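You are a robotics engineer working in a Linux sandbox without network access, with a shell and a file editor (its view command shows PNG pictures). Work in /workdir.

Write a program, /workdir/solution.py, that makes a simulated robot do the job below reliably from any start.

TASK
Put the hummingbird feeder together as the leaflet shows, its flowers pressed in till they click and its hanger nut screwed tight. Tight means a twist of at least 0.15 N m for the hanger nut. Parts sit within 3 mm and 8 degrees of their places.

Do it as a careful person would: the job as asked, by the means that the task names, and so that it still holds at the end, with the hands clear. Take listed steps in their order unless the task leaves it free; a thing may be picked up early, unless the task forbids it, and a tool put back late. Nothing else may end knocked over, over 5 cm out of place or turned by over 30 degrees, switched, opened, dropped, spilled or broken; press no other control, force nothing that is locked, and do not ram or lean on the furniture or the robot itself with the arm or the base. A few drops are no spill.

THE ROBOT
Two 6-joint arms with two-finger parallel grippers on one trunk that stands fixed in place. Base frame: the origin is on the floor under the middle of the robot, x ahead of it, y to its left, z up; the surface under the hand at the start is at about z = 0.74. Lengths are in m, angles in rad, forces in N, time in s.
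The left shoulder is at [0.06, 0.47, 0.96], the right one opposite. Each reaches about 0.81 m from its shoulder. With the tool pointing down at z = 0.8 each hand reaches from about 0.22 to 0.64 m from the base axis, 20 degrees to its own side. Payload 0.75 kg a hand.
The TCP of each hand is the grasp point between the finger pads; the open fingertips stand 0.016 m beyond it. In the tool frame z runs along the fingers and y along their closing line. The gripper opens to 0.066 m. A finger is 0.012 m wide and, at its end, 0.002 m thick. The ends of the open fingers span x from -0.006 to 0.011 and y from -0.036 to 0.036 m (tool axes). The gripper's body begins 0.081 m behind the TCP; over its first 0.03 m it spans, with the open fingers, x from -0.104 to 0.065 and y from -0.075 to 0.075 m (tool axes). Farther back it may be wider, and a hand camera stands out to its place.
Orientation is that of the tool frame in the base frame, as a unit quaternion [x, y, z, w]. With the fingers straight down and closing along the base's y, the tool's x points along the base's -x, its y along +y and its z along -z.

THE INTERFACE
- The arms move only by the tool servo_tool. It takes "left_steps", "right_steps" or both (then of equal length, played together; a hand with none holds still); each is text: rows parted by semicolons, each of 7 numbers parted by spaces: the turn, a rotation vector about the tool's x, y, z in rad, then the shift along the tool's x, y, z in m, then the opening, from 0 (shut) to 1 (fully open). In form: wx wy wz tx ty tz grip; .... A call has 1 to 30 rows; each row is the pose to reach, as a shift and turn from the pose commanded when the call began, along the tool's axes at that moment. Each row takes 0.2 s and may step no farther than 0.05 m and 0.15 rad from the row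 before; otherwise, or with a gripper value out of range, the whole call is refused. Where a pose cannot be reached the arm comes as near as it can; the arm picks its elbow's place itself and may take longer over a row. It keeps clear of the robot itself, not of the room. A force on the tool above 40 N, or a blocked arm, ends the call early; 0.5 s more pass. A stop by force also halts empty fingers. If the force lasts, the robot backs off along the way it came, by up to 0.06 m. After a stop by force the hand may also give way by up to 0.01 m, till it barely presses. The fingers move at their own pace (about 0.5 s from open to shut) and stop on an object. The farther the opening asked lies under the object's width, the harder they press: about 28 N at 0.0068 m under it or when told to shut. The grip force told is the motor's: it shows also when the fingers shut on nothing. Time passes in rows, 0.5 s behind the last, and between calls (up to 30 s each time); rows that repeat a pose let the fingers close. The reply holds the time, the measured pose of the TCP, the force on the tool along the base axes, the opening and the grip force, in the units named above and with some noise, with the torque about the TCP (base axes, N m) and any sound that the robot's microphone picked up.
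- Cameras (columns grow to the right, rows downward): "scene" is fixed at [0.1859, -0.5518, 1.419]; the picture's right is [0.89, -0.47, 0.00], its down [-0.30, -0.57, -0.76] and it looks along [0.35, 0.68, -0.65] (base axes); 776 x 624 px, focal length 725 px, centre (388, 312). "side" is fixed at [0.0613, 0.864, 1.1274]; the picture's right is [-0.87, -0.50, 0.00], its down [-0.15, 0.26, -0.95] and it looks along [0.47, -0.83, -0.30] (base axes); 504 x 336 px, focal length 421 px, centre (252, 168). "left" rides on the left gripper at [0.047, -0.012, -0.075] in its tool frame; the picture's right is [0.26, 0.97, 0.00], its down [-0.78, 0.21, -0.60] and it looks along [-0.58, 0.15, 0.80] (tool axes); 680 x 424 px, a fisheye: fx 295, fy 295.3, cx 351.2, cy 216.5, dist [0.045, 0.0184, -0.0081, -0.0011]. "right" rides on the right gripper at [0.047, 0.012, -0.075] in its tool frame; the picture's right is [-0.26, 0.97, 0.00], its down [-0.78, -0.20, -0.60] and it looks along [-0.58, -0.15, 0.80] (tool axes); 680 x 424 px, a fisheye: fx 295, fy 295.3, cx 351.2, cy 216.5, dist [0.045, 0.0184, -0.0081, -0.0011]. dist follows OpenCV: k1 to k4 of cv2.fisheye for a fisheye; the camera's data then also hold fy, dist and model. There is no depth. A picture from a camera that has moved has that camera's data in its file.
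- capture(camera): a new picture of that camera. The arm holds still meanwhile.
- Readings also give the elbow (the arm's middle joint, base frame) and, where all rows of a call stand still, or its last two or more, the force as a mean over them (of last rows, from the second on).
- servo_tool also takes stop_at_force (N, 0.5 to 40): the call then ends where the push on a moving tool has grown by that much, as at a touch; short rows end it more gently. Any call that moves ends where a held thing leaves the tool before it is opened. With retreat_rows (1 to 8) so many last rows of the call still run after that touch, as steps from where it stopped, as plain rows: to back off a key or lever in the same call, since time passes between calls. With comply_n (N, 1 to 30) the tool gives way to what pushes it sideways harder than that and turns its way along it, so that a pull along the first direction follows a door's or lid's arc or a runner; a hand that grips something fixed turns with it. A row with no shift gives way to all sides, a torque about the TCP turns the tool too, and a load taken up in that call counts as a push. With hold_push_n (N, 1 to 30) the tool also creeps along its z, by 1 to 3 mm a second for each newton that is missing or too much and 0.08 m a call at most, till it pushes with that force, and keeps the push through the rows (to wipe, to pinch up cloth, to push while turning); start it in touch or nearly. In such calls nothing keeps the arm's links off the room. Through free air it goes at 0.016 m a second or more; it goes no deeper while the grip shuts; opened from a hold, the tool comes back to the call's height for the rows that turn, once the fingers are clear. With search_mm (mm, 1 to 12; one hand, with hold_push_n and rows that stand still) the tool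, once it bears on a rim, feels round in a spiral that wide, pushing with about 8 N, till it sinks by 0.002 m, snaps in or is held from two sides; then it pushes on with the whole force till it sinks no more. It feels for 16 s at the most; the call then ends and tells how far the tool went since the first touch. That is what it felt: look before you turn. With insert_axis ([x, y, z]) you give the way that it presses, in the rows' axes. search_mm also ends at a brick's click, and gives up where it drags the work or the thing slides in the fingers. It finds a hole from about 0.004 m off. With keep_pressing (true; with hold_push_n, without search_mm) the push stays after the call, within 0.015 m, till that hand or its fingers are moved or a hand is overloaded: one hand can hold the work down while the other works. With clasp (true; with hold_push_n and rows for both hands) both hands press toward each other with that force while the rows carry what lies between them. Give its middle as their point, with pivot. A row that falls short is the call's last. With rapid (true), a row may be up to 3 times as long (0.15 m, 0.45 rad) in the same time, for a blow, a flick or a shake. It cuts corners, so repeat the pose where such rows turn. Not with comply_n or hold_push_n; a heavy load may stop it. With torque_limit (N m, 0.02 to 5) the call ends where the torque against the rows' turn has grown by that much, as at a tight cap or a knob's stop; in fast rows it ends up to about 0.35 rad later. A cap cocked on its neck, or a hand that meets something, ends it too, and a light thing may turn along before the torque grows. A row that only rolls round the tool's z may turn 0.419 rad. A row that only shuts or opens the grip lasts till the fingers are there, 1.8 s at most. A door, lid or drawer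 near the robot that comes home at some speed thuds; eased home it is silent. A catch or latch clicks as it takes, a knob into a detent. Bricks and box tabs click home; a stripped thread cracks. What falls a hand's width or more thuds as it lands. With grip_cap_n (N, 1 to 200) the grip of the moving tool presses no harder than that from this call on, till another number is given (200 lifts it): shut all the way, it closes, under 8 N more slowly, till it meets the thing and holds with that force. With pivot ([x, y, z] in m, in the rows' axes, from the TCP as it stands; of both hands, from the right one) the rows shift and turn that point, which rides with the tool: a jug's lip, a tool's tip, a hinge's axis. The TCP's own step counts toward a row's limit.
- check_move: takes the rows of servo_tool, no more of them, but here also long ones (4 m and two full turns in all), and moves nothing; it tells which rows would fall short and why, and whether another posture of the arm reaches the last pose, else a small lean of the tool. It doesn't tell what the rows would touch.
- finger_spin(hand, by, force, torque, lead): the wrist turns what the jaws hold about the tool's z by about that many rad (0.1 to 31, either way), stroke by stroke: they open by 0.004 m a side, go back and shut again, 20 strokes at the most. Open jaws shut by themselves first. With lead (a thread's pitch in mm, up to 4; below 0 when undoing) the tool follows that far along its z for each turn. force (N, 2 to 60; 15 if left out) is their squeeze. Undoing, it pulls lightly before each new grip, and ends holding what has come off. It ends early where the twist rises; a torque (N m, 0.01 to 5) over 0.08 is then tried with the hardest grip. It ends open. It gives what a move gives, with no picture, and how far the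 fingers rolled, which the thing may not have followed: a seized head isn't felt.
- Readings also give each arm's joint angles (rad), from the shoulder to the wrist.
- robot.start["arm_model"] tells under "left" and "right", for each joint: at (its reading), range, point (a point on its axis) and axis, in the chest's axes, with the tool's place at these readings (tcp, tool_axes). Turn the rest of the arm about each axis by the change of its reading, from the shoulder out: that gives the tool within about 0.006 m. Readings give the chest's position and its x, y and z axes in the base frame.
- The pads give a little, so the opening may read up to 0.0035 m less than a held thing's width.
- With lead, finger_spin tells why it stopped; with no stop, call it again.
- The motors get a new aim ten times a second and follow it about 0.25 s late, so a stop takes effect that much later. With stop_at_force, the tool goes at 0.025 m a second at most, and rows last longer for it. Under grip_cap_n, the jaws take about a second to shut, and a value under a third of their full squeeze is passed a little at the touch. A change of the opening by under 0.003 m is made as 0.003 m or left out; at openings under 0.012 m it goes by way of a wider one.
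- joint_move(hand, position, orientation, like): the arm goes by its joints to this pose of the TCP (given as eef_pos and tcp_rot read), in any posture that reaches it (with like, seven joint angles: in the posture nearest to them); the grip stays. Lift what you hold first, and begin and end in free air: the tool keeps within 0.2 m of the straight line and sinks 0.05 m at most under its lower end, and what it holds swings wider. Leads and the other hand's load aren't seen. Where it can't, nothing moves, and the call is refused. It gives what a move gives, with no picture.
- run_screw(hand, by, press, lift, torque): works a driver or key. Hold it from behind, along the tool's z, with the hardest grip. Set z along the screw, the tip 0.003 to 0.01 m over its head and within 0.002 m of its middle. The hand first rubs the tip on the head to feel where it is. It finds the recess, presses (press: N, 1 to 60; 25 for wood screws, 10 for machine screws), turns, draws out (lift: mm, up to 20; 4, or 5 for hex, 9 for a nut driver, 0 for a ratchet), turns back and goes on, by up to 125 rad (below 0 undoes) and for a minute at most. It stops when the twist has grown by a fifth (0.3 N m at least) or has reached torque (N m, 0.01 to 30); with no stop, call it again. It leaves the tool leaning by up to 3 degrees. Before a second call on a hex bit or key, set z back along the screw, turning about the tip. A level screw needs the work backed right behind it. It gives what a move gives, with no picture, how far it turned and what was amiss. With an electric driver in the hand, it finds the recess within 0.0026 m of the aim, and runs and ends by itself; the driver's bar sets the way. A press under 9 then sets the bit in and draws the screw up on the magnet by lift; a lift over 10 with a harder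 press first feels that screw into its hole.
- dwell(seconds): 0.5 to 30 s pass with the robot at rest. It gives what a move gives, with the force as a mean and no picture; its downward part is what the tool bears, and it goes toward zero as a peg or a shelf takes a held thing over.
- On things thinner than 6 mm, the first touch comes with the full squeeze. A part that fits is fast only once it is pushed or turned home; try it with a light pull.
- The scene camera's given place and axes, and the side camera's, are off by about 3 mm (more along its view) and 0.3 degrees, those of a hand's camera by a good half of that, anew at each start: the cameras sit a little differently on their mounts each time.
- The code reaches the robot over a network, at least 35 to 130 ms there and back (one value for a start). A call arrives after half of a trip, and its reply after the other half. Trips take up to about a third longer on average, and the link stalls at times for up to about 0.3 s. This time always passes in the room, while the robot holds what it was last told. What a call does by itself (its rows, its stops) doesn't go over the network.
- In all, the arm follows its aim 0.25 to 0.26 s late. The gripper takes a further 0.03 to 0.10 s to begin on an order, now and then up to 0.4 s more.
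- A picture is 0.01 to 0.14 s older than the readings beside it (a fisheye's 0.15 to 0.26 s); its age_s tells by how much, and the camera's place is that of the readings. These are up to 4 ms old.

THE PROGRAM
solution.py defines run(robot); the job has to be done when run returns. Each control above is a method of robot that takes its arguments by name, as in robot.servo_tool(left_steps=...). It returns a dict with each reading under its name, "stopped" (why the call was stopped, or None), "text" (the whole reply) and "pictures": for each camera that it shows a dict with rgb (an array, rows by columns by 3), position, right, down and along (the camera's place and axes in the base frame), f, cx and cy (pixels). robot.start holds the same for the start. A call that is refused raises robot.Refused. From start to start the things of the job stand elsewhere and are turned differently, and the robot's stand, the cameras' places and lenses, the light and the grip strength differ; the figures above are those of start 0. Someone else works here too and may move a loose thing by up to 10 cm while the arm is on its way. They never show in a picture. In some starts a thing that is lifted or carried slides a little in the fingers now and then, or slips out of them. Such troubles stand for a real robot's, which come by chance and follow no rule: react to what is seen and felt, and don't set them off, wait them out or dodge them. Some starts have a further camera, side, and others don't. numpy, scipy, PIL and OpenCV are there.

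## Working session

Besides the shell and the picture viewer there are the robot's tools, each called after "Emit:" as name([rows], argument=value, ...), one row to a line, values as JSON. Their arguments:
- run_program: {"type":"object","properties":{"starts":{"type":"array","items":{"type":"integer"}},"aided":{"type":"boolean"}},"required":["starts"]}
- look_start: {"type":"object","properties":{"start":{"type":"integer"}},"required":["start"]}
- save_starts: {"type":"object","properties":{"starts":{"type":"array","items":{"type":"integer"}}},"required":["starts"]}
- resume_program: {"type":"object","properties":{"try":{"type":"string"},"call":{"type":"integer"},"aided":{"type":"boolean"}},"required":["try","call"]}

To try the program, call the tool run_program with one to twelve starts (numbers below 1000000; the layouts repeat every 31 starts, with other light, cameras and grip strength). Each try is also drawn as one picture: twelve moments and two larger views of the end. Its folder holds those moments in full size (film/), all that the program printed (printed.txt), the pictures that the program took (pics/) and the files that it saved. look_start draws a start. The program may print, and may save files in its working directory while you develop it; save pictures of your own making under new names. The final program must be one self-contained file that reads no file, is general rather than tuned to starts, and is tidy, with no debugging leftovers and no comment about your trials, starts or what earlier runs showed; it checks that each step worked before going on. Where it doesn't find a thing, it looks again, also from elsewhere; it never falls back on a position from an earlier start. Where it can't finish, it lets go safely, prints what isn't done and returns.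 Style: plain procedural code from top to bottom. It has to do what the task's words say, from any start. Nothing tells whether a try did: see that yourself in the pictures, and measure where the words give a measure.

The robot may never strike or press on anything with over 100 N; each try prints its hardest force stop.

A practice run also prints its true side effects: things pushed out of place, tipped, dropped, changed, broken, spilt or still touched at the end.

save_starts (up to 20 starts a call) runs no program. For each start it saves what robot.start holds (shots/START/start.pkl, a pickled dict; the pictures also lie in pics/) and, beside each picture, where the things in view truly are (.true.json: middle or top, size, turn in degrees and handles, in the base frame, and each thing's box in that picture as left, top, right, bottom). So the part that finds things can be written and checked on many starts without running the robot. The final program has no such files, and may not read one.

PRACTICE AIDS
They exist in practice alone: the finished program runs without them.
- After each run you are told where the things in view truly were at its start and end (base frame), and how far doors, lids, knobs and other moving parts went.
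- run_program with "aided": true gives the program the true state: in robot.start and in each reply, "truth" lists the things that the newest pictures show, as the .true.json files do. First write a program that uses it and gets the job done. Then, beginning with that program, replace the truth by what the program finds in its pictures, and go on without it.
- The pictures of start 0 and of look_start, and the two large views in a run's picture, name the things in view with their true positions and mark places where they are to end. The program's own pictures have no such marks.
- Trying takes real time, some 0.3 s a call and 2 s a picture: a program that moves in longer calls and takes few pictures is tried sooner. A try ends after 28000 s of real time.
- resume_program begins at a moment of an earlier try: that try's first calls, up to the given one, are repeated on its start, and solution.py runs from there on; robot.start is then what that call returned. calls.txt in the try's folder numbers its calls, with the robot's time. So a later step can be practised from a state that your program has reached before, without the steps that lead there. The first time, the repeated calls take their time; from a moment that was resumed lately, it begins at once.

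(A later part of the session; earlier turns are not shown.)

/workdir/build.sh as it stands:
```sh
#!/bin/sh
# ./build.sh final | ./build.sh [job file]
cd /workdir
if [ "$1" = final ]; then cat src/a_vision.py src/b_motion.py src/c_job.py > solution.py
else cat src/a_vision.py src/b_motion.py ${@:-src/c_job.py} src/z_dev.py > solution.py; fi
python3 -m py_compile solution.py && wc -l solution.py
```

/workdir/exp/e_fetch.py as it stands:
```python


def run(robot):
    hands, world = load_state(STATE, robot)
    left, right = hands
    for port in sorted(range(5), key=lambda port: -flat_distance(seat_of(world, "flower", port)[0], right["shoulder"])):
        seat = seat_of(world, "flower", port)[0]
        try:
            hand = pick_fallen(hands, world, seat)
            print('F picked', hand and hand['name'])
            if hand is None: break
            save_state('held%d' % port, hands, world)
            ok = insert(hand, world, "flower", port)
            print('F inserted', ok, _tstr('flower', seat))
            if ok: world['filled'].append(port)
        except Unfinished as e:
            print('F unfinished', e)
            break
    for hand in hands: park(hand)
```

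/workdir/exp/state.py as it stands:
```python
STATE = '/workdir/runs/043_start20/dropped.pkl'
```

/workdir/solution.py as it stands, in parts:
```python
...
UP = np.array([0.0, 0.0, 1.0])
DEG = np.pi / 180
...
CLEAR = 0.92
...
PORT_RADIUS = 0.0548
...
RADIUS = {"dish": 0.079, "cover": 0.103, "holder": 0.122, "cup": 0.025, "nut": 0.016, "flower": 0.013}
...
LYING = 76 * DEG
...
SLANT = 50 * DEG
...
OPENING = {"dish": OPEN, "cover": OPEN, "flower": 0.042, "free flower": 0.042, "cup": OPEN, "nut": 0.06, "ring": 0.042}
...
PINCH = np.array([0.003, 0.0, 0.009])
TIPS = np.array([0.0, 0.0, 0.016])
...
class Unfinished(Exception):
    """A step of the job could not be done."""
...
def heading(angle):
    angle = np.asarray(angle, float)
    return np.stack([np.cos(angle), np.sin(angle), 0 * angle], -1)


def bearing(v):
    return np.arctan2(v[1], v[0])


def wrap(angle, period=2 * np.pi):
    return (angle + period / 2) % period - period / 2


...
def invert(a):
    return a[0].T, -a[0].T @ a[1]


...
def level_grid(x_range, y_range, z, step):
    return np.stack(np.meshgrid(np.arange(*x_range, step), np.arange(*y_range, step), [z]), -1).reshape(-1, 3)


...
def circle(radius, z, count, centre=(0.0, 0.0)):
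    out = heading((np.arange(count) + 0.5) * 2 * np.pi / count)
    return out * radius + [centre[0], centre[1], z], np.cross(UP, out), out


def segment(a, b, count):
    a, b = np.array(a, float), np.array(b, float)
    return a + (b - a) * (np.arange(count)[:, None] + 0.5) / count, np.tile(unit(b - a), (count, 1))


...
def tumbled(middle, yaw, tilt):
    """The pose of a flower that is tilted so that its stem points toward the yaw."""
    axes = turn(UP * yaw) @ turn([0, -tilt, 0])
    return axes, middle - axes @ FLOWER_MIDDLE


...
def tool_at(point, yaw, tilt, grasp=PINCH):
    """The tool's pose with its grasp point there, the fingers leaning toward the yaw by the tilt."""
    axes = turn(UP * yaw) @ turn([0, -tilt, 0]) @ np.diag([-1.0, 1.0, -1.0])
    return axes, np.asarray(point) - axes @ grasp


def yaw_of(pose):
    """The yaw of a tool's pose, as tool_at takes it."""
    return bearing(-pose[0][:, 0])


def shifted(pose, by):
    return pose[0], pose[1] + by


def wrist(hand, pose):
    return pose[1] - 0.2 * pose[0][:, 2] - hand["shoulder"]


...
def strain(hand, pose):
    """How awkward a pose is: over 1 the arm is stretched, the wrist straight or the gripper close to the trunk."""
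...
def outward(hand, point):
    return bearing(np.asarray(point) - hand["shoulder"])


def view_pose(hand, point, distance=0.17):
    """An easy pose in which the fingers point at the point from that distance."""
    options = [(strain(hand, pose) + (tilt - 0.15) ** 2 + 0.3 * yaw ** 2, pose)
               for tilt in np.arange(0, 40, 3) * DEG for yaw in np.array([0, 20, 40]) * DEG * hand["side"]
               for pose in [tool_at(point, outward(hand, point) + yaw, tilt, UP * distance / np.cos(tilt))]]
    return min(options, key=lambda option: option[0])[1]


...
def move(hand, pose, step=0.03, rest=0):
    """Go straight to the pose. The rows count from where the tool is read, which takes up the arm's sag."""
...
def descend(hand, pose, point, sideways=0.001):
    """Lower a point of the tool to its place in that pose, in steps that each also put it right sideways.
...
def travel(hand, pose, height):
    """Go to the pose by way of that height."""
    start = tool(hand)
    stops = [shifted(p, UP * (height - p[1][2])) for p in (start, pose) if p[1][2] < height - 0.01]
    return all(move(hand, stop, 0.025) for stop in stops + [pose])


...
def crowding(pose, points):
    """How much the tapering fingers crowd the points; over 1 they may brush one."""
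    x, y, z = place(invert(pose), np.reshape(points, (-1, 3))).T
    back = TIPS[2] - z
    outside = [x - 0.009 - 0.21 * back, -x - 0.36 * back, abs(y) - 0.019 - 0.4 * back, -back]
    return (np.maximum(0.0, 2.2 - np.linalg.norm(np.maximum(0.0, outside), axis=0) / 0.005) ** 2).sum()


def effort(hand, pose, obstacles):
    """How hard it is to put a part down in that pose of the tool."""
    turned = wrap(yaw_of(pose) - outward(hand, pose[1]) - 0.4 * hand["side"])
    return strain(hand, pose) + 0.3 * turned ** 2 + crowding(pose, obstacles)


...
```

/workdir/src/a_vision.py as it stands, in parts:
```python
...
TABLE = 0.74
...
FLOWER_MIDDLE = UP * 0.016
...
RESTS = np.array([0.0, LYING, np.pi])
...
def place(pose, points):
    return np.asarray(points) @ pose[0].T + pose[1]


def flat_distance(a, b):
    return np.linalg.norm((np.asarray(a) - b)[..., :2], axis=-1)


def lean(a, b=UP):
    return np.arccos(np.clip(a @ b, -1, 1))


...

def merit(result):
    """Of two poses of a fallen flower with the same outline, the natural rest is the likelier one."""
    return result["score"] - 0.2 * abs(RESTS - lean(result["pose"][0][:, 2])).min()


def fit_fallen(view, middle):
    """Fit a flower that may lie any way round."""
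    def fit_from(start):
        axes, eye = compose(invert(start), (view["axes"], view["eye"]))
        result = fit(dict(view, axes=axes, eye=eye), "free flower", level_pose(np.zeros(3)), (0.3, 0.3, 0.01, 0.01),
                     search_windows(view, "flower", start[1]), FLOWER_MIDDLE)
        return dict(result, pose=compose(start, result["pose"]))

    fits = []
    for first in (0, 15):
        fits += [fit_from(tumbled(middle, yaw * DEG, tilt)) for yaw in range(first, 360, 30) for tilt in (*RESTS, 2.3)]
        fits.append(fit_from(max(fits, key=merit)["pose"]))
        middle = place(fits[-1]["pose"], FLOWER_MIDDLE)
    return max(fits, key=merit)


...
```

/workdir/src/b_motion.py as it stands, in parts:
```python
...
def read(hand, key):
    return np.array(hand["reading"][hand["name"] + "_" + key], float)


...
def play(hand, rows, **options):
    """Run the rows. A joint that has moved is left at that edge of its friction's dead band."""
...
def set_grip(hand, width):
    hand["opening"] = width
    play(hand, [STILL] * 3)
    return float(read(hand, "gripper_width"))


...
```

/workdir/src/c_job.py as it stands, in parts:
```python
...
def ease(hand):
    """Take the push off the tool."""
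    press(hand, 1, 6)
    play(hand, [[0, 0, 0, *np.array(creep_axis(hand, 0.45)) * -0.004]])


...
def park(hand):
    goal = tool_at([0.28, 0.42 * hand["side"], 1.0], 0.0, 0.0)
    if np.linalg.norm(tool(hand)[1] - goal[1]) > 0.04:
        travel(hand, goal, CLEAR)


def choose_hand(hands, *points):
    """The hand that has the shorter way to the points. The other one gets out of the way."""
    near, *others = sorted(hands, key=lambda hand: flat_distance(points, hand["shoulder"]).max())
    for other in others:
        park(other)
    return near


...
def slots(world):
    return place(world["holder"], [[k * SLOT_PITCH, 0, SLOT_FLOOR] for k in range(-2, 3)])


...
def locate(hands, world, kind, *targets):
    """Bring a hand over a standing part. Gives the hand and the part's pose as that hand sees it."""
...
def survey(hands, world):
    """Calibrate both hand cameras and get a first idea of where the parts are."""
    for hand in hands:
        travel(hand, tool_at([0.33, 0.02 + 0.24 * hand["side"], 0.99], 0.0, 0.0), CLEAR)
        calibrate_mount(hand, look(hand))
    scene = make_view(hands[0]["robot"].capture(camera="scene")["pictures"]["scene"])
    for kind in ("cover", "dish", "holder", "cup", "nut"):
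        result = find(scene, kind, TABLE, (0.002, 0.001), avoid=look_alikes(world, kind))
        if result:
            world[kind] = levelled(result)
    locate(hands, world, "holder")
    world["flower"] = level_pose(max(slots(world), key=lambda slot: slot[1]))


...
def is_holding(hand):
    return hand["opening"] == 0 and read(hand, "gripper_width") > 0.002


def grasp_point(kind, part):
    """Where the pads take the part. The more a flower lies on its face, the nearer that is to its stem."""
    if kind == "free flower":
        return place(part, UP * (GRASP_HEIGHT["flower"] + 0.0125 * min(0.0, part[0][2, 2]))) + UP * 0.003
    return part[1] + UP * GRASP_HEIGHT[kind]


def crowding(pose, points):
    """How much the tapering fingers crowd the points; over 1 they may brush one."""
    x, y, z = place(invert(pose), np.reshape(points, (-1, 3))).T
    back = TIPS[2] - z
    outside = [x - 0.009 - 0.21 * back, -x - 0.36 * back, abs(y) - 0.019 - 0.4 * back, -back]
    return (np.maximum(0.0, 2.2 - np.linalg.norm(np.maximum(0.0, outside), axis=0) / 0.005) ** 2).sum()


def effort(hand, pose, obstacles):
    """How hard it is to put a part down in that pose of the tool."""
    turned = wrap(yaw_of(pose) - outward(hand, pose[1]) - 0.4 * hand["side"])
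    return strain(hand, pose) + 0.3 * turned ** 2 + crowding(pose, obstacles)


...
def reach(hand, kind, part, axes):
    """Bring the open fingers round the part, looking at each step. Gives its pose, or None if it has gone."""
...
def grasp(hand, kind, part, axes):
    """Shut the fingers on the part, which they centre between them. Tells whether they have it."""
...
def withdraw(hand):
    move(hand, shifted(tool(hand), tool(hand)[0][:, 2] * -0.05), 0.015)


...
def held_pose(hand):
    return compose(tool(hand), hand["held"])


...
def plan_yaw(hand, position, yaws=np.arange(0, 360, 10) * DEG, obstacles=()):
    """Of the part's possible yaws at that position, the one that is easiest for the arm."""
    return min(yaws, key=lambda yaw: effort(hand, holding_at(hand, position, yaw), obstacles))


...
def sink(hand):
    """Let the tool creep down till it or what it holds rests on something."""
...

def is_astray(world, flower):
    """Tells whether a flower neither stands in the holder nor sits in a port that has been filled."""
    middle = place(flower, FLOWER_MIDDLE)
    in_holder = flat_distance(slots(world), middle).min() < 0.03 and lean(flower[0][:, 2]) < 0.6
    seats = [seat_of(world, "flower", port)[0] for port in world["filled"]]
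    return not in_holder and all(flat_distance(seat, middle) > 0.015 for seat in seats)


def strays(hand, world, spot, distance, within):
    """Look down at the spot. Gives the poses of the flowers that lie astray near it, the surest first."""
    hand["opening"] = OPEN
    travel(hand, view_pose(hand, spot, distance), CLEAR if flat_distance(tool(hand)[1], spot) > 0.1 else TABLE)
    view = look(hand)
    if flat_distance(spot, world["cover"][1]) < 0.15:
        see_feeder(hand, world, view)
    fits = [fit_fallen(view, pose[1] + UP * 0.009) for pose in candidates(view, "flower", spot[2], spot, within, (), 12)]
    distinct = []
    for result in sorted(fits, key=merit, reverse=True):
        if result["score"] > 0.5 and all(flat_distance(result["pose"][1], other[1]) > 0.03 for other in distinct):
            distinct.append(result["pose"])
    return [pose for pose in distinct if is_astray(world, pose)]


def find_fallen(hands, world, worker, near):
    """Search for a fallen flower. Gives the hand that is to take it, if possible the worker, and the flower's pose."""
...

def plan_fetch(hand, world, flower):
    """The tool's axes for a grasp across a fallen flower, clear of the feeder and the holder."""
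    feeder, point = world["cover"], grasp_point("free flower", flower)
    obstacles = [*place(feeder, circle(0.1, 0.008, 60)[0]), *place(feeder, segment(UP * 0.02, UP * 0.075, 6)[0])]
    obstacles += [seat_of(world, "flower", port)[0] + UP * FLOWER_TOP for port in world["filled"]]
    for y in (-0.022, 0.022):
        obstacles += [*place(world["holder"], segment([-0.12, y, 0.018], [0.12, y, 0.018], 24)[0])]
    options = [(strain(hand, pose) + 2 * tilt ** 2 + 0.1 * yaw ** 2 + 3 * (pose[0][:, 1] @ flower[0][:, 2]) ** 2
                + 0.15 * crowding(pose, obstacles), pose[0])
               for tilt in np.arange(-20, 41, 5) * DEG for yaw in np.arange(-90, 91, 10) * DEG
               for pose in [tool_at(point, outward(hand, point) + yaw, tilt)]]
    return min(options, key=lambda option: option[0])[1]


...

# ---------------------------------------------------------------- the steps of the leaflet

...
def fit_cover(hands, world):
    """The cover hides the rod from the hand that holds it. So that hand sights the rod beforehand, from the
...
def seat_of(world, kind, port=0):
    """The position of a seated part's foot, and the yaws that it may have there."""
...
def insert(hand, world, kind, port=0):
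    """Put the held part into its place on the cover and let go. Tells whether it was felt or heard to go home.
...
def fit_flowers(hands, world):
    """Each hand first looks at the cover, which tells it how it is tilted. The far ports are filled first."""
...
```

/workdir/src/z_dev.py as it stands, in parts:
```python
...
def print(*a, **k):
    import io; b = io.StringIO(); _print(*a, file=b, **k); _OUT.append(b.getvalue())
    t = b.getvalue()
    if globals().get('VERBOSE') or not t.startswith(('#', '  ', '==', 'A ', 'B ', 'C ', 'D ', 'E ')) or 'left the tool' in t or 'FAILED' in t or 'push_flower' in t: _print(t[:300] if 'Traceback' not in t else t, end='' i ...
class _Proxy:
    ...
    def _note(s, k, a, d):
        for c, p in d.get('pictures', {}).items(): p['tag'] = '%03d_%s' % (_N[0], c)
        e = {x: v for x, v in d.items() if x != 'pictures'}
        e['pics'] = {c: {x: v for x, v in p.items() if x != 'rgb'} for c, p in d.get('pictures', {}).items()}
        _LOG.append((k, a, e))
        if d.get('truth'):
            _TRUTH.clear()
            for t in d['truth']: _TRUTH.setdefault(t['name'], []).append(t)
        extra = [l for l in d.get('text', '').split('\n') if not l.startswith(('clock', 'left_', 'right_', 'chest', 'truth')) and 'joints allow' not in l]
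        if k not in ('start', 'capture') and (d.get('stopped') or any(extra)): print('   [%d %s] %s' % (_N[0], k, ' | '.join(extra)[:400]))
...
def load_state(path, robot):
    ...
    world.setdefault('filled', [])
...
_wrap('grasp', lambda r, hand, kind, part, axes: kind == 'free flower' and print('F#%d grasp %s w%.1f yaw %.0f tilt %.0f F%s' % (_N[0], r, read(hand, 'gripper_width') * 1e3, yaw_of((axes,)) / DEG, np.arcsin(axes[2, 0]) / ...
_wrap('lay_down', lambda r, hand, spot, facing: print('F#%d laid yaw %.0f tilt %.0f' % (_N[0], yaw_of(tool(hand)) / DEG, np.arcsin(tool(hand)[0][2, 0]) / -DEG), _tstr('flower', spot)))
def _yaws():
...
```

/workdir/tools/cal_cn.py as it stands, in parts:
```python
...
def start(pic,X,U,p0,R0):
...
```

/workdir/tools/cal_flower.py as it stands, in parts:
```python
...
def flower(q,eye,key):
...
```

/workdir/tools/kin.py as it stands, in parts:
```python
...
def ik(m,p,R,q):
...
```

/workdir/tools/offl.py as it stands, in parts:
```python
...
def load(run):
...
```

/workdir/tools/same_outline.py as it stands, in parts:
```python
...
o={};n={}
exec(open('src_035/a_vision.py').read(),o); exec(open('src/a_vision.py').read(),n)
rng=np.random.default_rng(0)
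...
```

View /workdir/view/a.png

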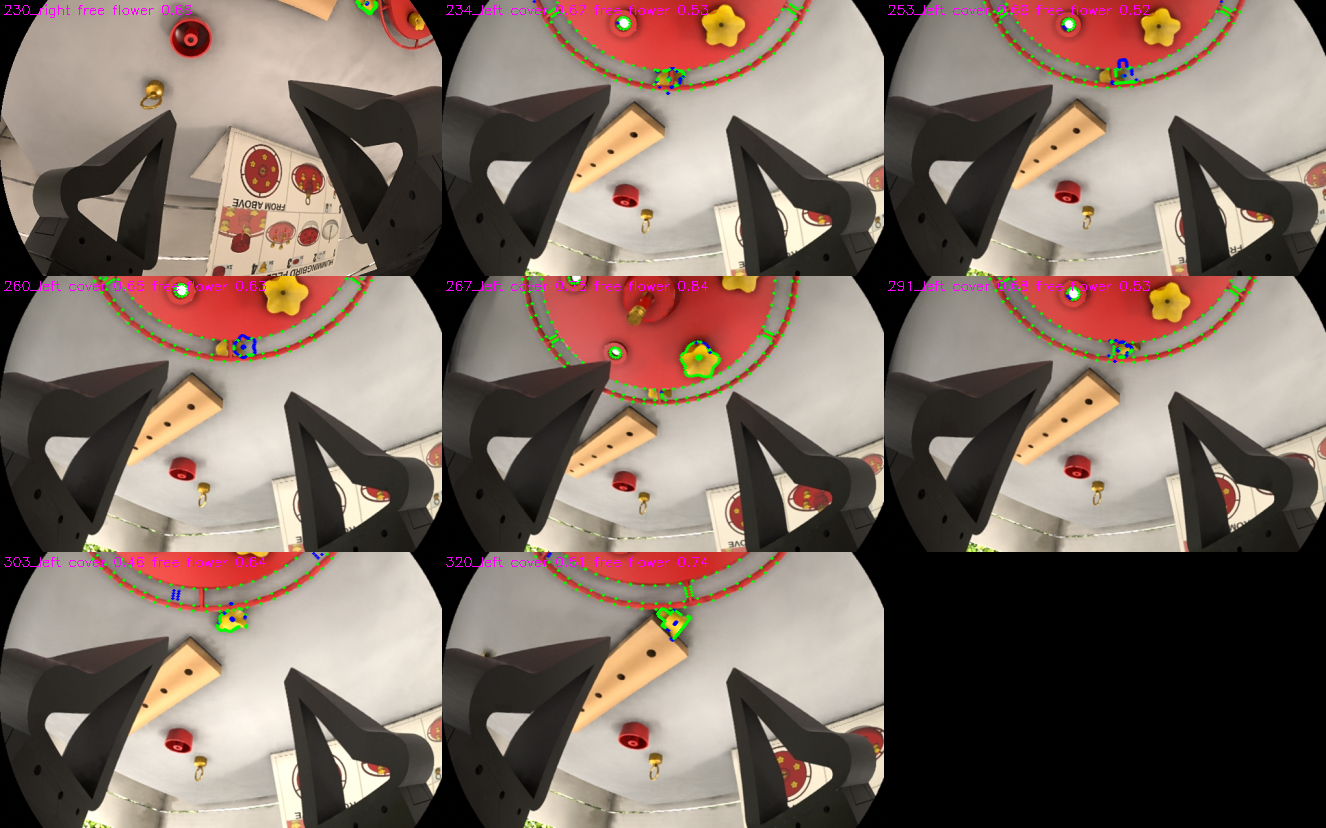

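```bash
cd /workdir && python3 - <<'E'
p='src/a_vision.py'; s=open(p).read()
old=s[s.index('def merit'):s.index('def fit_fallen')]
new='''def merit(result):
    """Of the poses of a fallen flower that have the same outline, the likeliest is a natural rest over the table."""
    sunk = max(0.0, TABLE - place(result["pose"], FLOWER_MIDDLE)[2])
    return result["score"] - 0.2 * abs(RESTS - lean(result["pose"][0][:, 2])).min() - 20 * sunk


'''
s=s.replace(old,new); open(p,'w').write(s)
p='src/c_job.py'; s=open(p).read()
old=s[s.index('def is_astray'):s.index('def strays')]
new='''def is_astray(world, flower):
    """Tells whether what looks like a flower is neither the nut, nor in the holder, nor in a filled port."""
    middle = place(flower, FLOWER_MIDDLE)
    in_holder = flat_distance(slots(world), middle).min() < 0.03 and lean(flower[0][:, 2]) < 0.6
    in_port = any(flat_distance(seat_of(world, "flower", port)[0], middle) < 0.015 for port in world["filled"])
    return not in_holder and not in_port and flat_distance(world["nut"][1], middle) > 0.03


'''
s=s.replace(old,new)
s=s.replace('''        if result["score"] > 0.5 and all(flat''','''        if merit(result) > 0.5 and all(flat''')
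s=s.replace('''    locate(hands, world, "holder")
    worker, near''','''    locate(hands, world, "nut")
    locate(hands, world, "holder")
    worker, near''')
open(p,'w').write(s)
p='src/z_dev.py'; s=open(p).read()
s=s.replace('''and 'joints allow' not in l]''','''and 'joints allow' not in l and not (l.startswith('stops so far') and not d.get('stopped'))]''')
open(p,'w').write(s)
E
cat > exp/e_slip.py <<'E'


_rng = np.random.default_rng(SEED)
_carry = carry
_dropped = set()
_world = [None]
def carry(hand, position, yaw, clearance):
    n = len(_world[0]['filled'])
    if n not in _dropped and n in WHICH and is_holding(hand) and clearance:
        _dropped.add(n)
        share = _rng.uniform(*SHARE)
        at = held_pose(hand)[1] + (position - held_pose(hand)[1]) * share
        at[2] = TABLE + _rng.uniform(0.06, 0.13)
        _carry(hand, at, plan_yaw(hand, at), clearance)
        hand["opening"] = 0.03
        play(hand, [[0, 0, 0, *_rng.uniform(-0.02, 0.02, 2), 0]])
        set_grip(hand, 0.0)
        print('F DROP at', at * 1e3)
    return _carry(hand, position, yaw, clearance)


def run(robot):
    hands, world = load_state(STATE, robot)
    _world[0] = world
    try:
        fit_flowers(hands, world)
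        print('F all in')
    except Unfinished as e:
        print('F unfinished', e)
    for hand in hands: park(hand)
E
for r in 040_start18 035_start17 035_start11 035_start13; do grep -m1 -A0 "locate cover right\|locate cover left" runs/$r/dev.txt | tail -1 >/dev/null; grep "locate cover" runs/$r/dev.txt | tail -1 | cut -c1-120; done; grep -l . runs/035*/dev.txt | while read f; do echo $f $(grep "state fit_cover" $f) $(grep "locate cover" $f | tail -1 | cut -c1-60); done
```

```text
#309 locate cover left [309.5 145.5 767. ] sc 0.71 true [306. 137. 767.] tilt0 lift 3.1 tilt [ 2.9 -1.6]
#297 locate cover left [332.1  22.7 767. ] sc 0.70 true [332.  25. 767.] tilt0 lift 3.2 tilt [-3.   0.2]
#372 locate cover left [323.6  79.1 767. ] sc 0.70 true [328.  85. 767.] tilt0 lift -1.1 tilt [2.7 3. ]
#283 locate cover left [319.9  58.4 767. ] sc 0.69 true [319.  57. 767.] tilt0 lift 0.2 tilt [2.8 0.2]
runs/035_start10/dev.txt == state fit_cover at call 79 #267 locate cover left [327.9 37.9 767. ] sc 0.68 true [326
runs/035_start11/dev.txt == state fit_cover at call 154 #372 locate cover left [323.6 79.1 767. ] sc 0.70 true [328
runs/035_start12/dev.txt == state fit_cover at call 77 #291 locate cover left [319.1 0.2 767. ] sc 0.72 true [322
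runs/035_start13/dev.txt == state fit_cover at call 73 #283 locate cover left [319.9 58.4 767. ] sc 0.69 true [319
runs/035_start14/dev.txt == state fit_cover at call 101 #295 locate cover right [328.4 -5.6 767. ] sc 0.69 true [32
runs/035_start15/dev.txt == state fit_cover at call 81 #273 locate cover left [321.8 47.1 767. ] sc 0.69 true [321
runs/035_start16/dev.txt == state fit_cover at call 96 #289 locate cover left [324.2 1.9 767. ] sc 0.72 true [325
runs/035_start17/dev.txt == state fit_cover at call 85 #297 locate cover left [332.1 22.7 767. ] sc 0.70 true [332
```

```bash
cd /workdir && cat > exp/state.py <<'E'
STATE = '/workdir/runs/035_start14/fit_cover.pkl'
SEED = 2
WHICH = range(5)
SHARE = (0.1, 0.8)
E
./build.sh src/c_job.py exp/state.py exp/e_slip.py
```

```text
1592 solution.py
```

Emit:
resume_program(try="035_start14", call=101, aided=true)

```text
start 14: the program ran to its end; ended at 858 s after 339 calls; force stops 0; side effects: none; picture: runs/045_start14/film.png
truly, at the start (base frame, m): feeder dish middle [0.529, 0.108, 0.789], turned -106.0 degrees; feeder cover middle [0.457, 0.357, 0.755], turned -102.0 degrees; ant moat cup middle [0.543, -0.115, 0.754], turned -75.0 degrees; flower port middle [0.433, -0.088, 0.761], turned -84.0 degrees; flower port middle [0.437, -0.135, 0.761], turned -84.0 degrees; flower port middle [0.442, -0.182, 0.761], turned -84.0 degrees; flower port middle [0.447, -0.228, 0.761], turned -84.0 degrees; flower port middle [0.452, -0.275, 0.761], turned -84.0 degrees; hanger nut middle [0.554, -0.236, 0.766], turned -87.0 degrees; flower holder middle [0.442, -0.182, 0.749], turned -84.0 degrees
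truly, at the end (base frame, m): feeder dish middle [0.323, 0.005, 0.789], turned -90.0 degrees; feeder cover middle [0.322, 0.006, 0.782], turned -145.0 degrees; ant moat cup middle [0.545, -0.115, 0.754], turned -75.0 degrees; flower port middle [0.28, -0.156, 0.752], turned 46.0 degrees; flower port middle [0.437, -0.136, 0.761], turned -84.0 degrees; flower port middle [0.442, -0.182, 0.761], turned -84.0 degrees; flower port middle [0.447, -0.229, 0.761], turned -84.0 degrees; flower port middle [0.452, -0.276, 0.761], turned -84.0 degrees; hanger nut middle [0.554, -0.236, 0.766], turned -87.0 degrees; flower holder middle [0.442, -0.182, 0.749], turned -84.0 degrees
F DROP at [410.7 -54.6 820.9]
F#46 found right [ 491.2 -120.8  754.8] tilt 177 stem 70 true [ 490. -119.  740.] tilt180
F#56 grasp True w16.5 yaw 29 tilt 5 F[6.4 5.1 3.8] true [ 490. -118.  740.] tilt180
F#70 laid yaw 105 tilt 45 true [ 279. -162.  740.] tilt180
F#74 found right [ 281.6 -164.2  756.8] tilt 178 stem -97 true [ 279. -162.  740.] tilt180
F#86 grasp True w16.3 yaw 54 tilt -0 F[ 0.  -0.1  2.6] true [ 277. -161.  740.] tilt179
F#99 laid yaw 95 tilt 45 true [ 290. -150.  740.] tilt180
F#103 found right [ 292.8 -151.6  755.9] tilt 178 stem 42 true [ 290. -150.  740.] tilt180
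F#113 grasp True w16.6 yaw 54 tilt -0 F[-4.1 -3.6  1.4] true [ 291. -150.  740.] tilt179
F#126 laid yaw 95 tilt 45 true [ 290. -152.  740.] tilt180
F#130 found right [ 292.5 -154.2  756.5] tilt 179 stem 177 true [ 290. -152.  740.] tilt180
F#145 grasp True w16.5 yaw 54 tilt -0 F[2.2 3.  5.8] true [ 292. -153.  740.] tilt180
F#159 laid yaw 95 tilt 45 true [ 290. -151.  740.] tilt180
F#163 found right [ 292.3 -153.9  755.2] tilt 177 stem 32 true [ 290. -151.  740.] tilt180
F#176 grasp True w16.3 yaw 54 tilt -0 F[-1.6 -3.8  1.7] true [ 290. -151.  740.] tilt180
F#190 laid yaw 95 tilt 45 true [ 281. -158.  740.] tilt180
F#194 found right [ 283.2 -160.7  755.5] tilt 179 stem -109 true [ 281. -158.  740.] tilt180
F#207 grasp True w16.4 yaw 54 tilt -0 F[-0.6 -2.3  2.6] true [ 284. -159.  740.] tilt180
F#221 laid yaw 95 tilt 45 true [ 275. -156.  740.] tilt180
F#225 found right [ 277.7 -158.5  756.1] tilt 179 stem -122 true [ 275. -156.  740.] tilt180
F#236 grasp True w16.4 yaw 55 tilt -0 F[-0.4 -1.2  2.3] true [ 275. -155.  740.] tilt180
F#251 laid yaw 95 tilt 45 true [ 289. -154.  740.] tilt180
F#255 found right [ 291.1 -156.4  756.3] tilt 179 stem -150 true [ 289. -154.  740.] tilt180
F#266 grasp True w16.3 yaw 54 tilt -0 F[-1.6 -1.8  1.3] true [ 290. -155.  740.] tilt180
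F#280 laid yaw 95 tilt 45 true [ 275. -151.  740.] tilt180
F#284 found right [ 277.5 -153.3  756.2] tilt 179 stem -145 true [ 275. -151.  740.] tilt180
F#294 grasp True w16.3 yaw 56 tilt -0 F[-0.1 -1.5  1.3] true [ 274. -150.  740.] tilt179
F#308 laid yaw 95 tilt 45 true [ 276. -151.  740.] tilt180
F#312 found right [ 278.4 -153.9  756.5] tilt 178 stem -173 true [ 276. -151.  740.] tilt180
F#322 grasp True w16.4 yaw 55 tilt -0 F[0.5 0.9 3.8] true [ 276. -152.  740.] tilt179
F#336 laid yaw 96 tilt 45 true [ 280. -156.  740.] tilt180
F unfinished a fallen flower could not be picked up
END rel 3 dish -90
```

```bash
cd /workdir && cat tools/kin.py | head -60; python3 - <<'E'
import pickle,sys,numpy as np
sys.path.insert(0,'/workdir')
L=pickle.load(open('/workdir/runs/044_start20/log.pkl','rb'))
np.set_printoptions(precision=2,suppress=True)
for i in (58,129,200,418): print(i,np.array(L[i][2]['left_joint angles']),L[i][2]['left_eef_pos'])
S=pickle.load(open('/workdir/shots/0/start.pkl','rb'))
for h in ('left','right'): print([ (j['range']) for j in S['arm_model'][h]['joints']] if 'joints' in S['arm_model'][h] else S['arm_model'][h].keys())
E
```

```text
from vis import *
J=[0,1,3,4,5,6]
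def fk(m,q,chest=np.array([0,0,.96])):
    R=np.eye(3); t=np.zeros(3); A=[];Pp=[]
    for j,a in zip(J,q):
        ax=unit(np.array(m['axis'][j])); pt=np.array(m['point'][j])
        A.append(R@ax); Pp.append(R@pt+t); Q=rv(ax*(a-m['at'][j]))
        t=R@(pt-Q@pt)+t; R=R@Q
    p=R@m['tcp']+t; A=np.array(A)
    return p+chest,R@Rot.from_matrix(np.array(m['tool_axes']).T).as_matrix(),np.vstack([np.cross(A,p-np.array(Pp)).T,A.T])
def ik(m,p,R,q):
    q=np.array(q,float)
    for _ in range(40):
        p0,R0,Jc=fk(m,q); e=np.r_[p-p0,Rot.from_matrix(R@R0.T).as_rotvec()]
        if abs(e).max()<1e-6: break
        d=np.linalg.solve(Jc.T@Jc+1e-6*np.eye(6),Jc.T@e); q+=d/max(1,abs(d).max()/.3)
    return q,abs(e).max()
58 [0.68 0.67 0.   1.52 0.41 1.24 0.61] [0.3484, 0.1435, 0.8042]
129 [0.69 0.82 0.   1.22 0.44 1.34 0.78] [0.3833, 0.0947, 0.8064]
200 [0.77 0.36 0.   2.13 0.9  0.56 1.23] [0.2834, 0.1373, 0.8067]
418 [0.89 0.87 0.   1.13 0.43 1.38 0.78] [0.3122, 0.0302, 0.8051]
dict_keys(['at', 'range', 'point', 'axis', 'slides', 'tcp', 'tool_axes'])
dict_keys(['at', 'range', 'point', 'axis', 'slides', 'tcp', 'tool_axes'])
```

```bash
cd /workdir && ./build.sh final >/dev/null && cat > tools/rev.py <<'E'
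import sys,pickle,numpy as np
sys.path.insert(0,'/workdir'); sys.path.insert(0,'/workdir/tools')
import solution as S
from kin import ik,J
np.set_printoptions(precision=2,suppress=True,linewidth=200)
st=pickle.load(open('/workdir/shots/0/start.pkl','rb'))
print(np.array(st['arm_model']['right']['range']).T)
D=np.pi/180
for name,side in (('left',1),('right',-1)):
  m=st['arm_model'][name]; hand={'side':side,'shoulder':np.array([.06,.47*side,.96])}
  rng=np.array(m['range'])[J]
  for y in (-0.01,0.05,0.10,0.15):
    c=np.array([.325,y,.767]); worst=[]
    for a in range(0,360,30):
      seat=c+S.heading(a*D)*.0548+S.UP*.0285
      for ph in range(0,72,12):
        opts=[S.tool_at(seat,(ph+72*k)*D,-26*D) for k in range(5)]
        p=min(opts,key=lambda p:S.effort(hand,p,[c+S.UP*.071]))
        turned=S.wrap(S.yaw_of(p)-S.outward(hand,p[1]))
        q=np.array(m['at'])[J]
        # walk there
        for t in np.linspace(0,1,6):
            pp=S.tool_at(seat+S.UP*.05*(1-t),S.outward(hand,p[1])+turned*t,-26*D*t*t); q,e=ik(m,pp[1],pp[0],q)
        margin=np.minimum(q-rng[:,0],rng[:,1]-q).min()
        worst.append((S.strain(hand,p),S.crowding(p,[c+S.UP*.071]),abs(turned)/D,e,-margin,np.linalg.norm(S.wrist(hand,p))))
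    w=np.array(worst); print(name,y,'max strain,crowd,turned,ikerr,-margin,span',w.max(0),'median',np.median(w,0))
E
python3 tools/rev.py
```

```text
[[-3.05 -1.82  0.    0.03 -3.05 -1.83 -3.05]
 [ 3.05  1.22  0.    3.11  3.05  2.2   3.05]]
left -0.01 max strain,crowd,turned,ikerr,-margin,span [  4.78   1.18 152.02   0.03   0.89   0.64] median [  0.     0.   100.06   0.    -0.33   0.54]
left 0.05 max strain,crowd,turned,ikerr,-margin,span [  1.28   0.15 126.51   0.    -0.07   0.6 ] median [ 0.    0.   71.18  0.   -0.36  0.54]
left 0.1 max strain,crowd,turned,ikerr,-margin,span [  0.67   0.15 124.84   0.    -0.16   0.58] median [ 0.    0.   48.91  0.   -0.4   0.53]
left 0.15 max strain,crowd,turned,ikerr,-margin,span [  0.13   0.15 124.51   0.    -0.25   0.56] median [ 0.    0.   34.1   0.   -0.48  0.5 ]
right -0.01 max strain,crowd,turned,ikerr,-margin,span [  3.21   0.15 140.92   0.02   0.33   0.62] median [ 0.    0.   87.72  0.   -0.33  0.54]
right 0.05 max strain,crowd,turned,ikerr,-margin,span [  4.96   4.84 166.26   0.03   0.87   0.64] median [  0.03   0.   117.34   0.    -0.25   0.55]
right 0.1 max strain,crowd,turned,ikerr,-margin,span [  5.97   4.84 179.93   0.04   0.96   0.65] median [  0.22   0.   140.55   0.    -0.15   0.57]
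right 0.15 max strain,crowd,turned,ikerr,-margin,span [  9.11   4.84 179.42   0.06   0.85   0.67] median [  1.23   0.   157.69   0.     0.04   0.59]
```

```bash
cd /workdir && python3 - <<'E'
p='src/c_job.py'; s=open(p).read()
old=s[s.index('def crowding'):s.index('def effort')]
new='''def crowding(pose, points):
    """How much the tapering fingers and the gripper's body crowd the points; over 1 they may brush one."""
    x, y, z = place(invert(pose), np.reshape(points, (-1, 3))).T
    back = TIPS[2] - z
    fingers = [x - 0.009 - 0.21 * back, -x - 0.36 * back, abs(y) - 0.019 - 0.4 * back, -back]
    body = [x - 0.068, -x - 0.104, abs(y) - 0.075, z + 0.078]
    gaps = np.linalg.norm(np.maximum(0.0, [fingers, body]), axis=1).min(0)
    return (np.maximum(0.0, 2.2 - gaps / 0.005) ** 2).sum()


'''
s=s.replace(old,new)
old=s[s.index('def plan_fetch'):s.index('# ---------------------------------------------------------------- the steps')]
new='''def clutter(world):
    """Points on the feeder and on the things that stand about it."""
    feeder = [circle(0.1, 0.008, 60)[0], circle(PORT_RADIUS, 0.02, 20)[0], segment(UP * 0.02, UP * 0.075, 6)[0]]
    holder = [segment([-0.12, y, 0.018], [0.12, y, 0.018], 24)[0] for y in (-0.022, 0.022)]
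    others = [place(world[kind], circle(RADIUS[kind], 0.026, 8)[0]) for kind in ("cup", "nut") if kind in world]
    return np.vstack([place(world["cover"], np.vstack(feeder)), place(world["holder"], np.vstack(holder)), *others])


def meeting_place(hands, world):
    """A free place on the table that both hands reach."""
    grid = level_grid((0.25, 0.5), (-0.2, 0.2), TABLE, 0.01)
    room = flat_distance(grid[:, None], clutter(world)).min(1)
    farther = np.maximum(*(flat_distance(grid, hand["shoulder"]) for hand in hands))
    return grid[np.argmin(farther + 3 * np.maximum(0.0, 0.05 - room))]


def free_pose(hand, world, point, misfit):
    """The tool's pose at the point that is easy, clear of the things about, and has little of that misfit."""
    obstacles = clutter(world)
    poses = [tool_at(point, outward(hand, point) + yaw, tilt)
             for tilt in np.arange(-25, 46, 5) * DEG for yaw in np.arange(-110, 111, 10) * DEG]
    return min(poses, key=lambda pose: effort(hand, pose, []) / 3 + strain(hand, pose)
               + 0.15 * crowding(pose, obstacles) + misfit(pose[0]))


def plan_fetch(hand, world, flower):
    """The tool's axes for a steep grasp across a fallen flower."""
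    def misfit(axes):
        return 2 * lean(-axes[:, 2]) ** 2 + 3 * (axes[:, 1] @ flower[0][:, 2]) ** 2

    return free_pose(hand, world, grasp_point("free flower", flower), misfit)[0]


def lay_down(hand, world, spot, facing):
    """Put the held flower down, as nearly on its side and with its stem toward the facing as the arm can."""
    def misfit(axes):
        return 2 * lean(axes @ hand["held"][0][:, 2], tumbled(spot, facing, LYING)[0][:, 2]) ** 2

    pose = free_pose(hand, world, spot + UP * 0.015, misfit)
    if travel(hand, view_pose(hand, spot), CLEAR) and move(hand, shifted(pose, UP * 0.06), 0.02):
        if descend(hand, shifted(pose, UP * 0.01), PINCH, 0.004):
            sink(hand)
            ease(hand)
    set_grip(hand, OPENING["flower"])
    withdraw(hand)


def pick_fallen(hands, world, seat):
    """Take a fallen flower so that it can be held upright. Gives the hand, or None if no flower lies about.

    That takes a slanting grasp of a flower that lies with its stem away from the hand. So it is first laid out
    like that on the free side of the table, if need be by way of a place that both hands reach.
    """
    locate(hands, world, "nut")
    locate(hands, world, "holder")
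    worker, near = choose_hand(hands, seat), world["cover"][1]
    bench, facing = np.array([0.46, 0.44 * worker["side"], TABLE]), -worker["side"] * np.pi / 2
    for _ in range(8):
        hand, flower = find_fallen(hands, world, worker, near)
        if hand is None:
            return None
        near = place(flower, FLOWER_MIDDLE)
        tilt, yaw = lean(flower[0][:, 2]), bearing(-flower[0][:, 2])
        on_bench = flat_distance(near, bench) < 0.07
        ready = on_bench and abs(tilt - LYING) < 0.35 and abs(wrap(yaw - facing)) < 0.5
        if ready:
            flower, axes = tumbled(near, yaw, LYING), tool_at(near, yaw, SLANT)[0]
        elif on_bench and tilt > 2.6:
            axes = tool_at(near, facing, SLANT)[0]
        else:
            axes = plan_fetch(hand, world, flower)
        grasp(hand, "free flower", flower, axes)
        withdraw(hand)
        if is_holding(hand) and ready:
            return hand
        if is_holding(hand):
            near = bench if hand is worker else meeting_place(hands, world)
            lay_down(hand, world, near, facing)
    raise Unfinished("a fallen flower could not be picked up")


'''
s=s.replace(old,new)
s=s.replace('''    return min(poses, key=lambda pose: effort(hand, pose, []) / 3 + strain(hand, pose)
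               + 0.15 * crowding(pose, obstacles) + misfit(pose[0]))
''','''    return min(poses, key=lambda pose: strain(hand, pose) + 0.15 * crowding(pose, obstacles) + misfit(pose[0])
               + 0.05 * wrap(yaw_of(pose) - outward(hand, point)) ** 2)
''')
open(p,'w').write(s)
p='src/z_dev.py'; s=open(p).read()
s=s.replace("lambda r, hand, spot, facing: print('F#%d laid","lambda r, hand, world, spot, facing: print('F#%d laid")
open(p,'w').write(s)
E
./build.sh src/c_job.py exp/state.py exp/e_slip.py; python3 - <<'E'
import sys,pickle,glob,numpy as np
sys.path.insert(0,'/workdir')
import solution as S
for f in sorted(glob.glob('/workdir/runs/0[34][05]*/fit_cover.pkl')):
    hands,world=pickle.load(open(f,'rb')); m=S.meeting_place(hands,world)
    print(f[14:26],world['cover'][1]*1e3,m*1e3,[round(float(S.flat_distance(m,h['shoulder'])),3) for h in hands],'room %.3f'%S.flat_distance(S.clutter(world),m).min())
E
```

```text
1612 solution.py
035_start10/ [321.7  46.2 767. ] [250. -90. 740.] [0.591, 0.425] room 0.054
035_start11/ [324.4  74.1 767. ] [250. -60. 740.] [0.563, 0.452] room 0.053
035_start12/ [325.1  -2.2 767. ] [250.   0. 740.] [0.507, 0.507] room 0.022
035_start13/ [322.7  51.3 767. ] [250. -80. 740.] [0.582, 0.434] room 0.050
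035_start14/ [325.6   1.8 767. ] [250.   0. 740.] [0.507, 0.507] room 0.023
035_start15/ [325.4  45.8 767. ] [250. -80. 740.] [0.582, 0.434] room 0.047
035_start16/ [323.5  -0.1 767. ] [250.   0. 740.] [0.507, 0.507] room 0.019
035_start17/ [328.8   5.2 767. ] [250.   0. 740.] [0.507, 0.507] room 0.021
040_start18/ [318.9 127.  767. ] [250. -10. 740.] [0.516, 0.498] room 0.054
040_start20/ [322.6  87.1 767. ] [250. -50. 740.] [0.553, 0.461] room 0.055
```

```bash
cd /workdir && sed -i 's/farther + 3 \* np.maximum(0.0, 0.05 - room))\]/farther + (room < 0.05))]/' src/c_job.py && ./build.sh src/c_job.py exp/state.py exp/e_slip.py; python3 - <<'E'
import sys,pickle,glob,numpy as np
sys.path.insert(0,'/workdir')
import solution as S
for f in sorted(glob.glob('/workdir/runs/0[34][05]*/fit_cover.pkl')):
    hands,world=pickle.load(open(f,'rb')); m=S.meeting_place(hands,world)
    print(f[14:26],world['cover'][1]*1e3,m*1e3,[round(float(S.flat_distance(m,h['shoulder'])),3) for h in hands],'room %.3f'%S.flat_distance(S.clutter(world),m).min())
E
```

```text
1612 solution.py
035_start10/ [321.7  46.2 767. ] [250. -90. 740.] [0.591, 0.425] room 0.054
035_start11/ [324.4  74.1 767. ] [250. -60. 740.] [0.563, 0.452] room 0.053
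035_start12/ [325.1  -2.2 767. ] [250. 130. 740.] [0.389, 0.629] room 0.052
035_start13/ [322.7  51.3 767. ] [250. -80. 740.] [0.582, 0.434] room 0.050
035_start14/ [325.6   1.8 767. ] [ 250. -130.  740.] [0.629, 0.39] room 0.052
035_start15/ [325.4  45.8 767. ] [250. -90. 740.] [0.591, 0.425] room 0.055
035_start16/ [323.5  -0.1 767. ] [250. 140. 740.] [0.381, 0.639] room 0.059
035_start17/ [328.8   5.2 767. ] [ 250. -130.  740.] [0.629, 0.39] room 0.057
040_start18/ [318.9 127.  767. ] [250. -10. 740.] [0.516, 0.498] room 0.054
040_start20/ [322.6  87.1 767. ] [250. -50. 740.] [0.553, 0.461] room 0.055
```

Emit:
resume_program(try="035_start14", call=101, aided=true)

```text
start 14: the program ran to its end; ended at 1572 s after 782 calls; force stops 0; side effects: none; picture: runs/046_start14/film.png
truly, at the start (base frame, m): feeder dish middle [0.529, 0.108, 0.789], turned -106.0 degrees; feeder cover middle [0.457, 0.357, 0.755], turned -102.0 degrees; ant moat cup middle [0.543, -0.115, 0.754], turned -75.0 degrees; flower port middle [0.433, -0.088, 0.761], turned -84.0 degrees; flower port middle [0.437, -0.135, 0.761], turned -84.0 degrees; flower port middle [0.442, -0.182, 0.761], turned -84.0 degrees; flower port middle [0.447, -0.228, 0.761], turned -84.0 degrees; flower port middle [0.452, -0.275, 0.761], turned -84.0 degrees; hanger nut middle [0.554, -0.236, 0.766], turned -87.0 degrees; flower holder middle [0.442, -0.182, 0.749], turned -84.0 degrees
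truly, at the end (base frame, m): feeder dish middle [0.309, 0.006, 0.789], turned -89.0 degrees; feeder cover middle [0.308, 0.006, 0.782], turned -146.0 degrees; ant moat cup middle [0.543, -0.115, 0.754], turned -75.0 degrees; flower port middle [0.341, 0.048, 0.784], turned -2.0 degrees; flower port middle [0.359, -0.013, 0.784], turned 141.0 degrees; flower port middle [0.278, 0.051, 0.784], turned -2.0 degrees; flower port middle [0.306, -0.048, 0.784], turned 143.0 degrees; flower port middle [0.256, -0.009, 0.784], turned 69.0 degrees; hanger nut middle [0.554, -0.236, 0.766], turned -87.0 degrees; flower holder middle [0.438, -0.185, 0.749], turned -84.0 degrees
F DROP at [408.6 -52.  820.9]
F#44 found right [498.4 -51.9 755.1] tilt 68 stem 157 true [498. -50. 730.] tilt76
F#60 grasp True w22.6 yaw -7 tilt 25 F[-7.7 -8.7  2.5] true [497. -50. 730.] tilt74
F#72 laid yaw 101 tilt 5 true [ 242. -144.  732.] tilt77
F#78 found left [ 242.7 -142.1  749.1] tilt 76 stem -80 true [ 242. -144.  732.] tilt77
F#120 grasp True w22.9 yaw -83 tilt 20 F[1.7 1.4 9.3] true [ 241. -145.  734.] tilt76
F#132 laid yaw -94 tilt 20 true [456. 431. 733.] tilt76
F#136 found left [455.5 432.1 750.6] tilt 74 stem -92 true [456. 431. 733.] tilt76
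F#146 grasp True w23.3 yaw -92 tilt 50 F[-4.9 -2.3  3.2] true [457. 431. 735.] tilt76
F DROP at [352.9 -37.7 851. ]
F#239 found none
F DROP at [ 421.5 -168.7  846. ]
F#320 found right [338.4 -81.3 743.1] tilt 69 stem 114 true [334. -81. 730.] tilt76
F#332 grasp True w22.1 yaw 103 tilt 45 F[-2.6 -2.5  4.9] true [337. -81. 732.] tilt76
F#346 laid yaw 74 tilt 45 true [ 468. -440.  732.] tilt76
F#350 found right [ 468.  -441.   752.1] tilt 76 stem 88 true [ 468. -440.  732.] tilt76
F#366 grasp True w22.6 yaw 88 tilt 50 F[0.5 0.2 3.1] true [ 469. -440.  732.] tilt76
F DROP at [ 371.3 -160.4  846.9]
F#425 found right [ 390.7 -227.5  751.9] tilt 76 stem -77 true [ 390. -226.  734.] tilt76
F#439 grasp True w23.1 yaw 98 tilt -0 F[ 0.5 -0.6  1.6] true [ 391. -227.  734.] tilt77
F#452 laid yaw -96 tilt 0 true [ 462. -431.  729.] tilt77
F#456 found right [ 463.6 -432.2  749.4] tilt 74 stem 98 true [ 462. -431.  729.] tilt77
F#468 grasp True w22.9 yaw 98 tilt 50 F[-4.4  2.2  3.6] true [ 463. -431.  731.] tilt75
#585 push_flower True
F DROP at [331.1 -75.9 847.8]
F#629 found right [ 339.7 -153.1  752.6] tilt 78 stem 83 true [ 337. -152.  731.] tilt76
F#638 grasp True w22.4 yaw 78 tilt -0 F[-3.8 -2.7  2.1] true [ 339. -151.  734.] tilt77
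F#652 laid yaw 84 tilt -0 true [ 457. -428.  734.] tilt76
F#656 found right [ 458.8 -428.1  751.3] tilt 74 stem 96 true [ 457. -428.  734.] tilt76
F#666 grasp True w22.9 yaw 96 tilt 50 F[-1.  -0.7  2.9] true [ 457. -427.  733.] tilt75
F all in
END rel 2 dish -89
```

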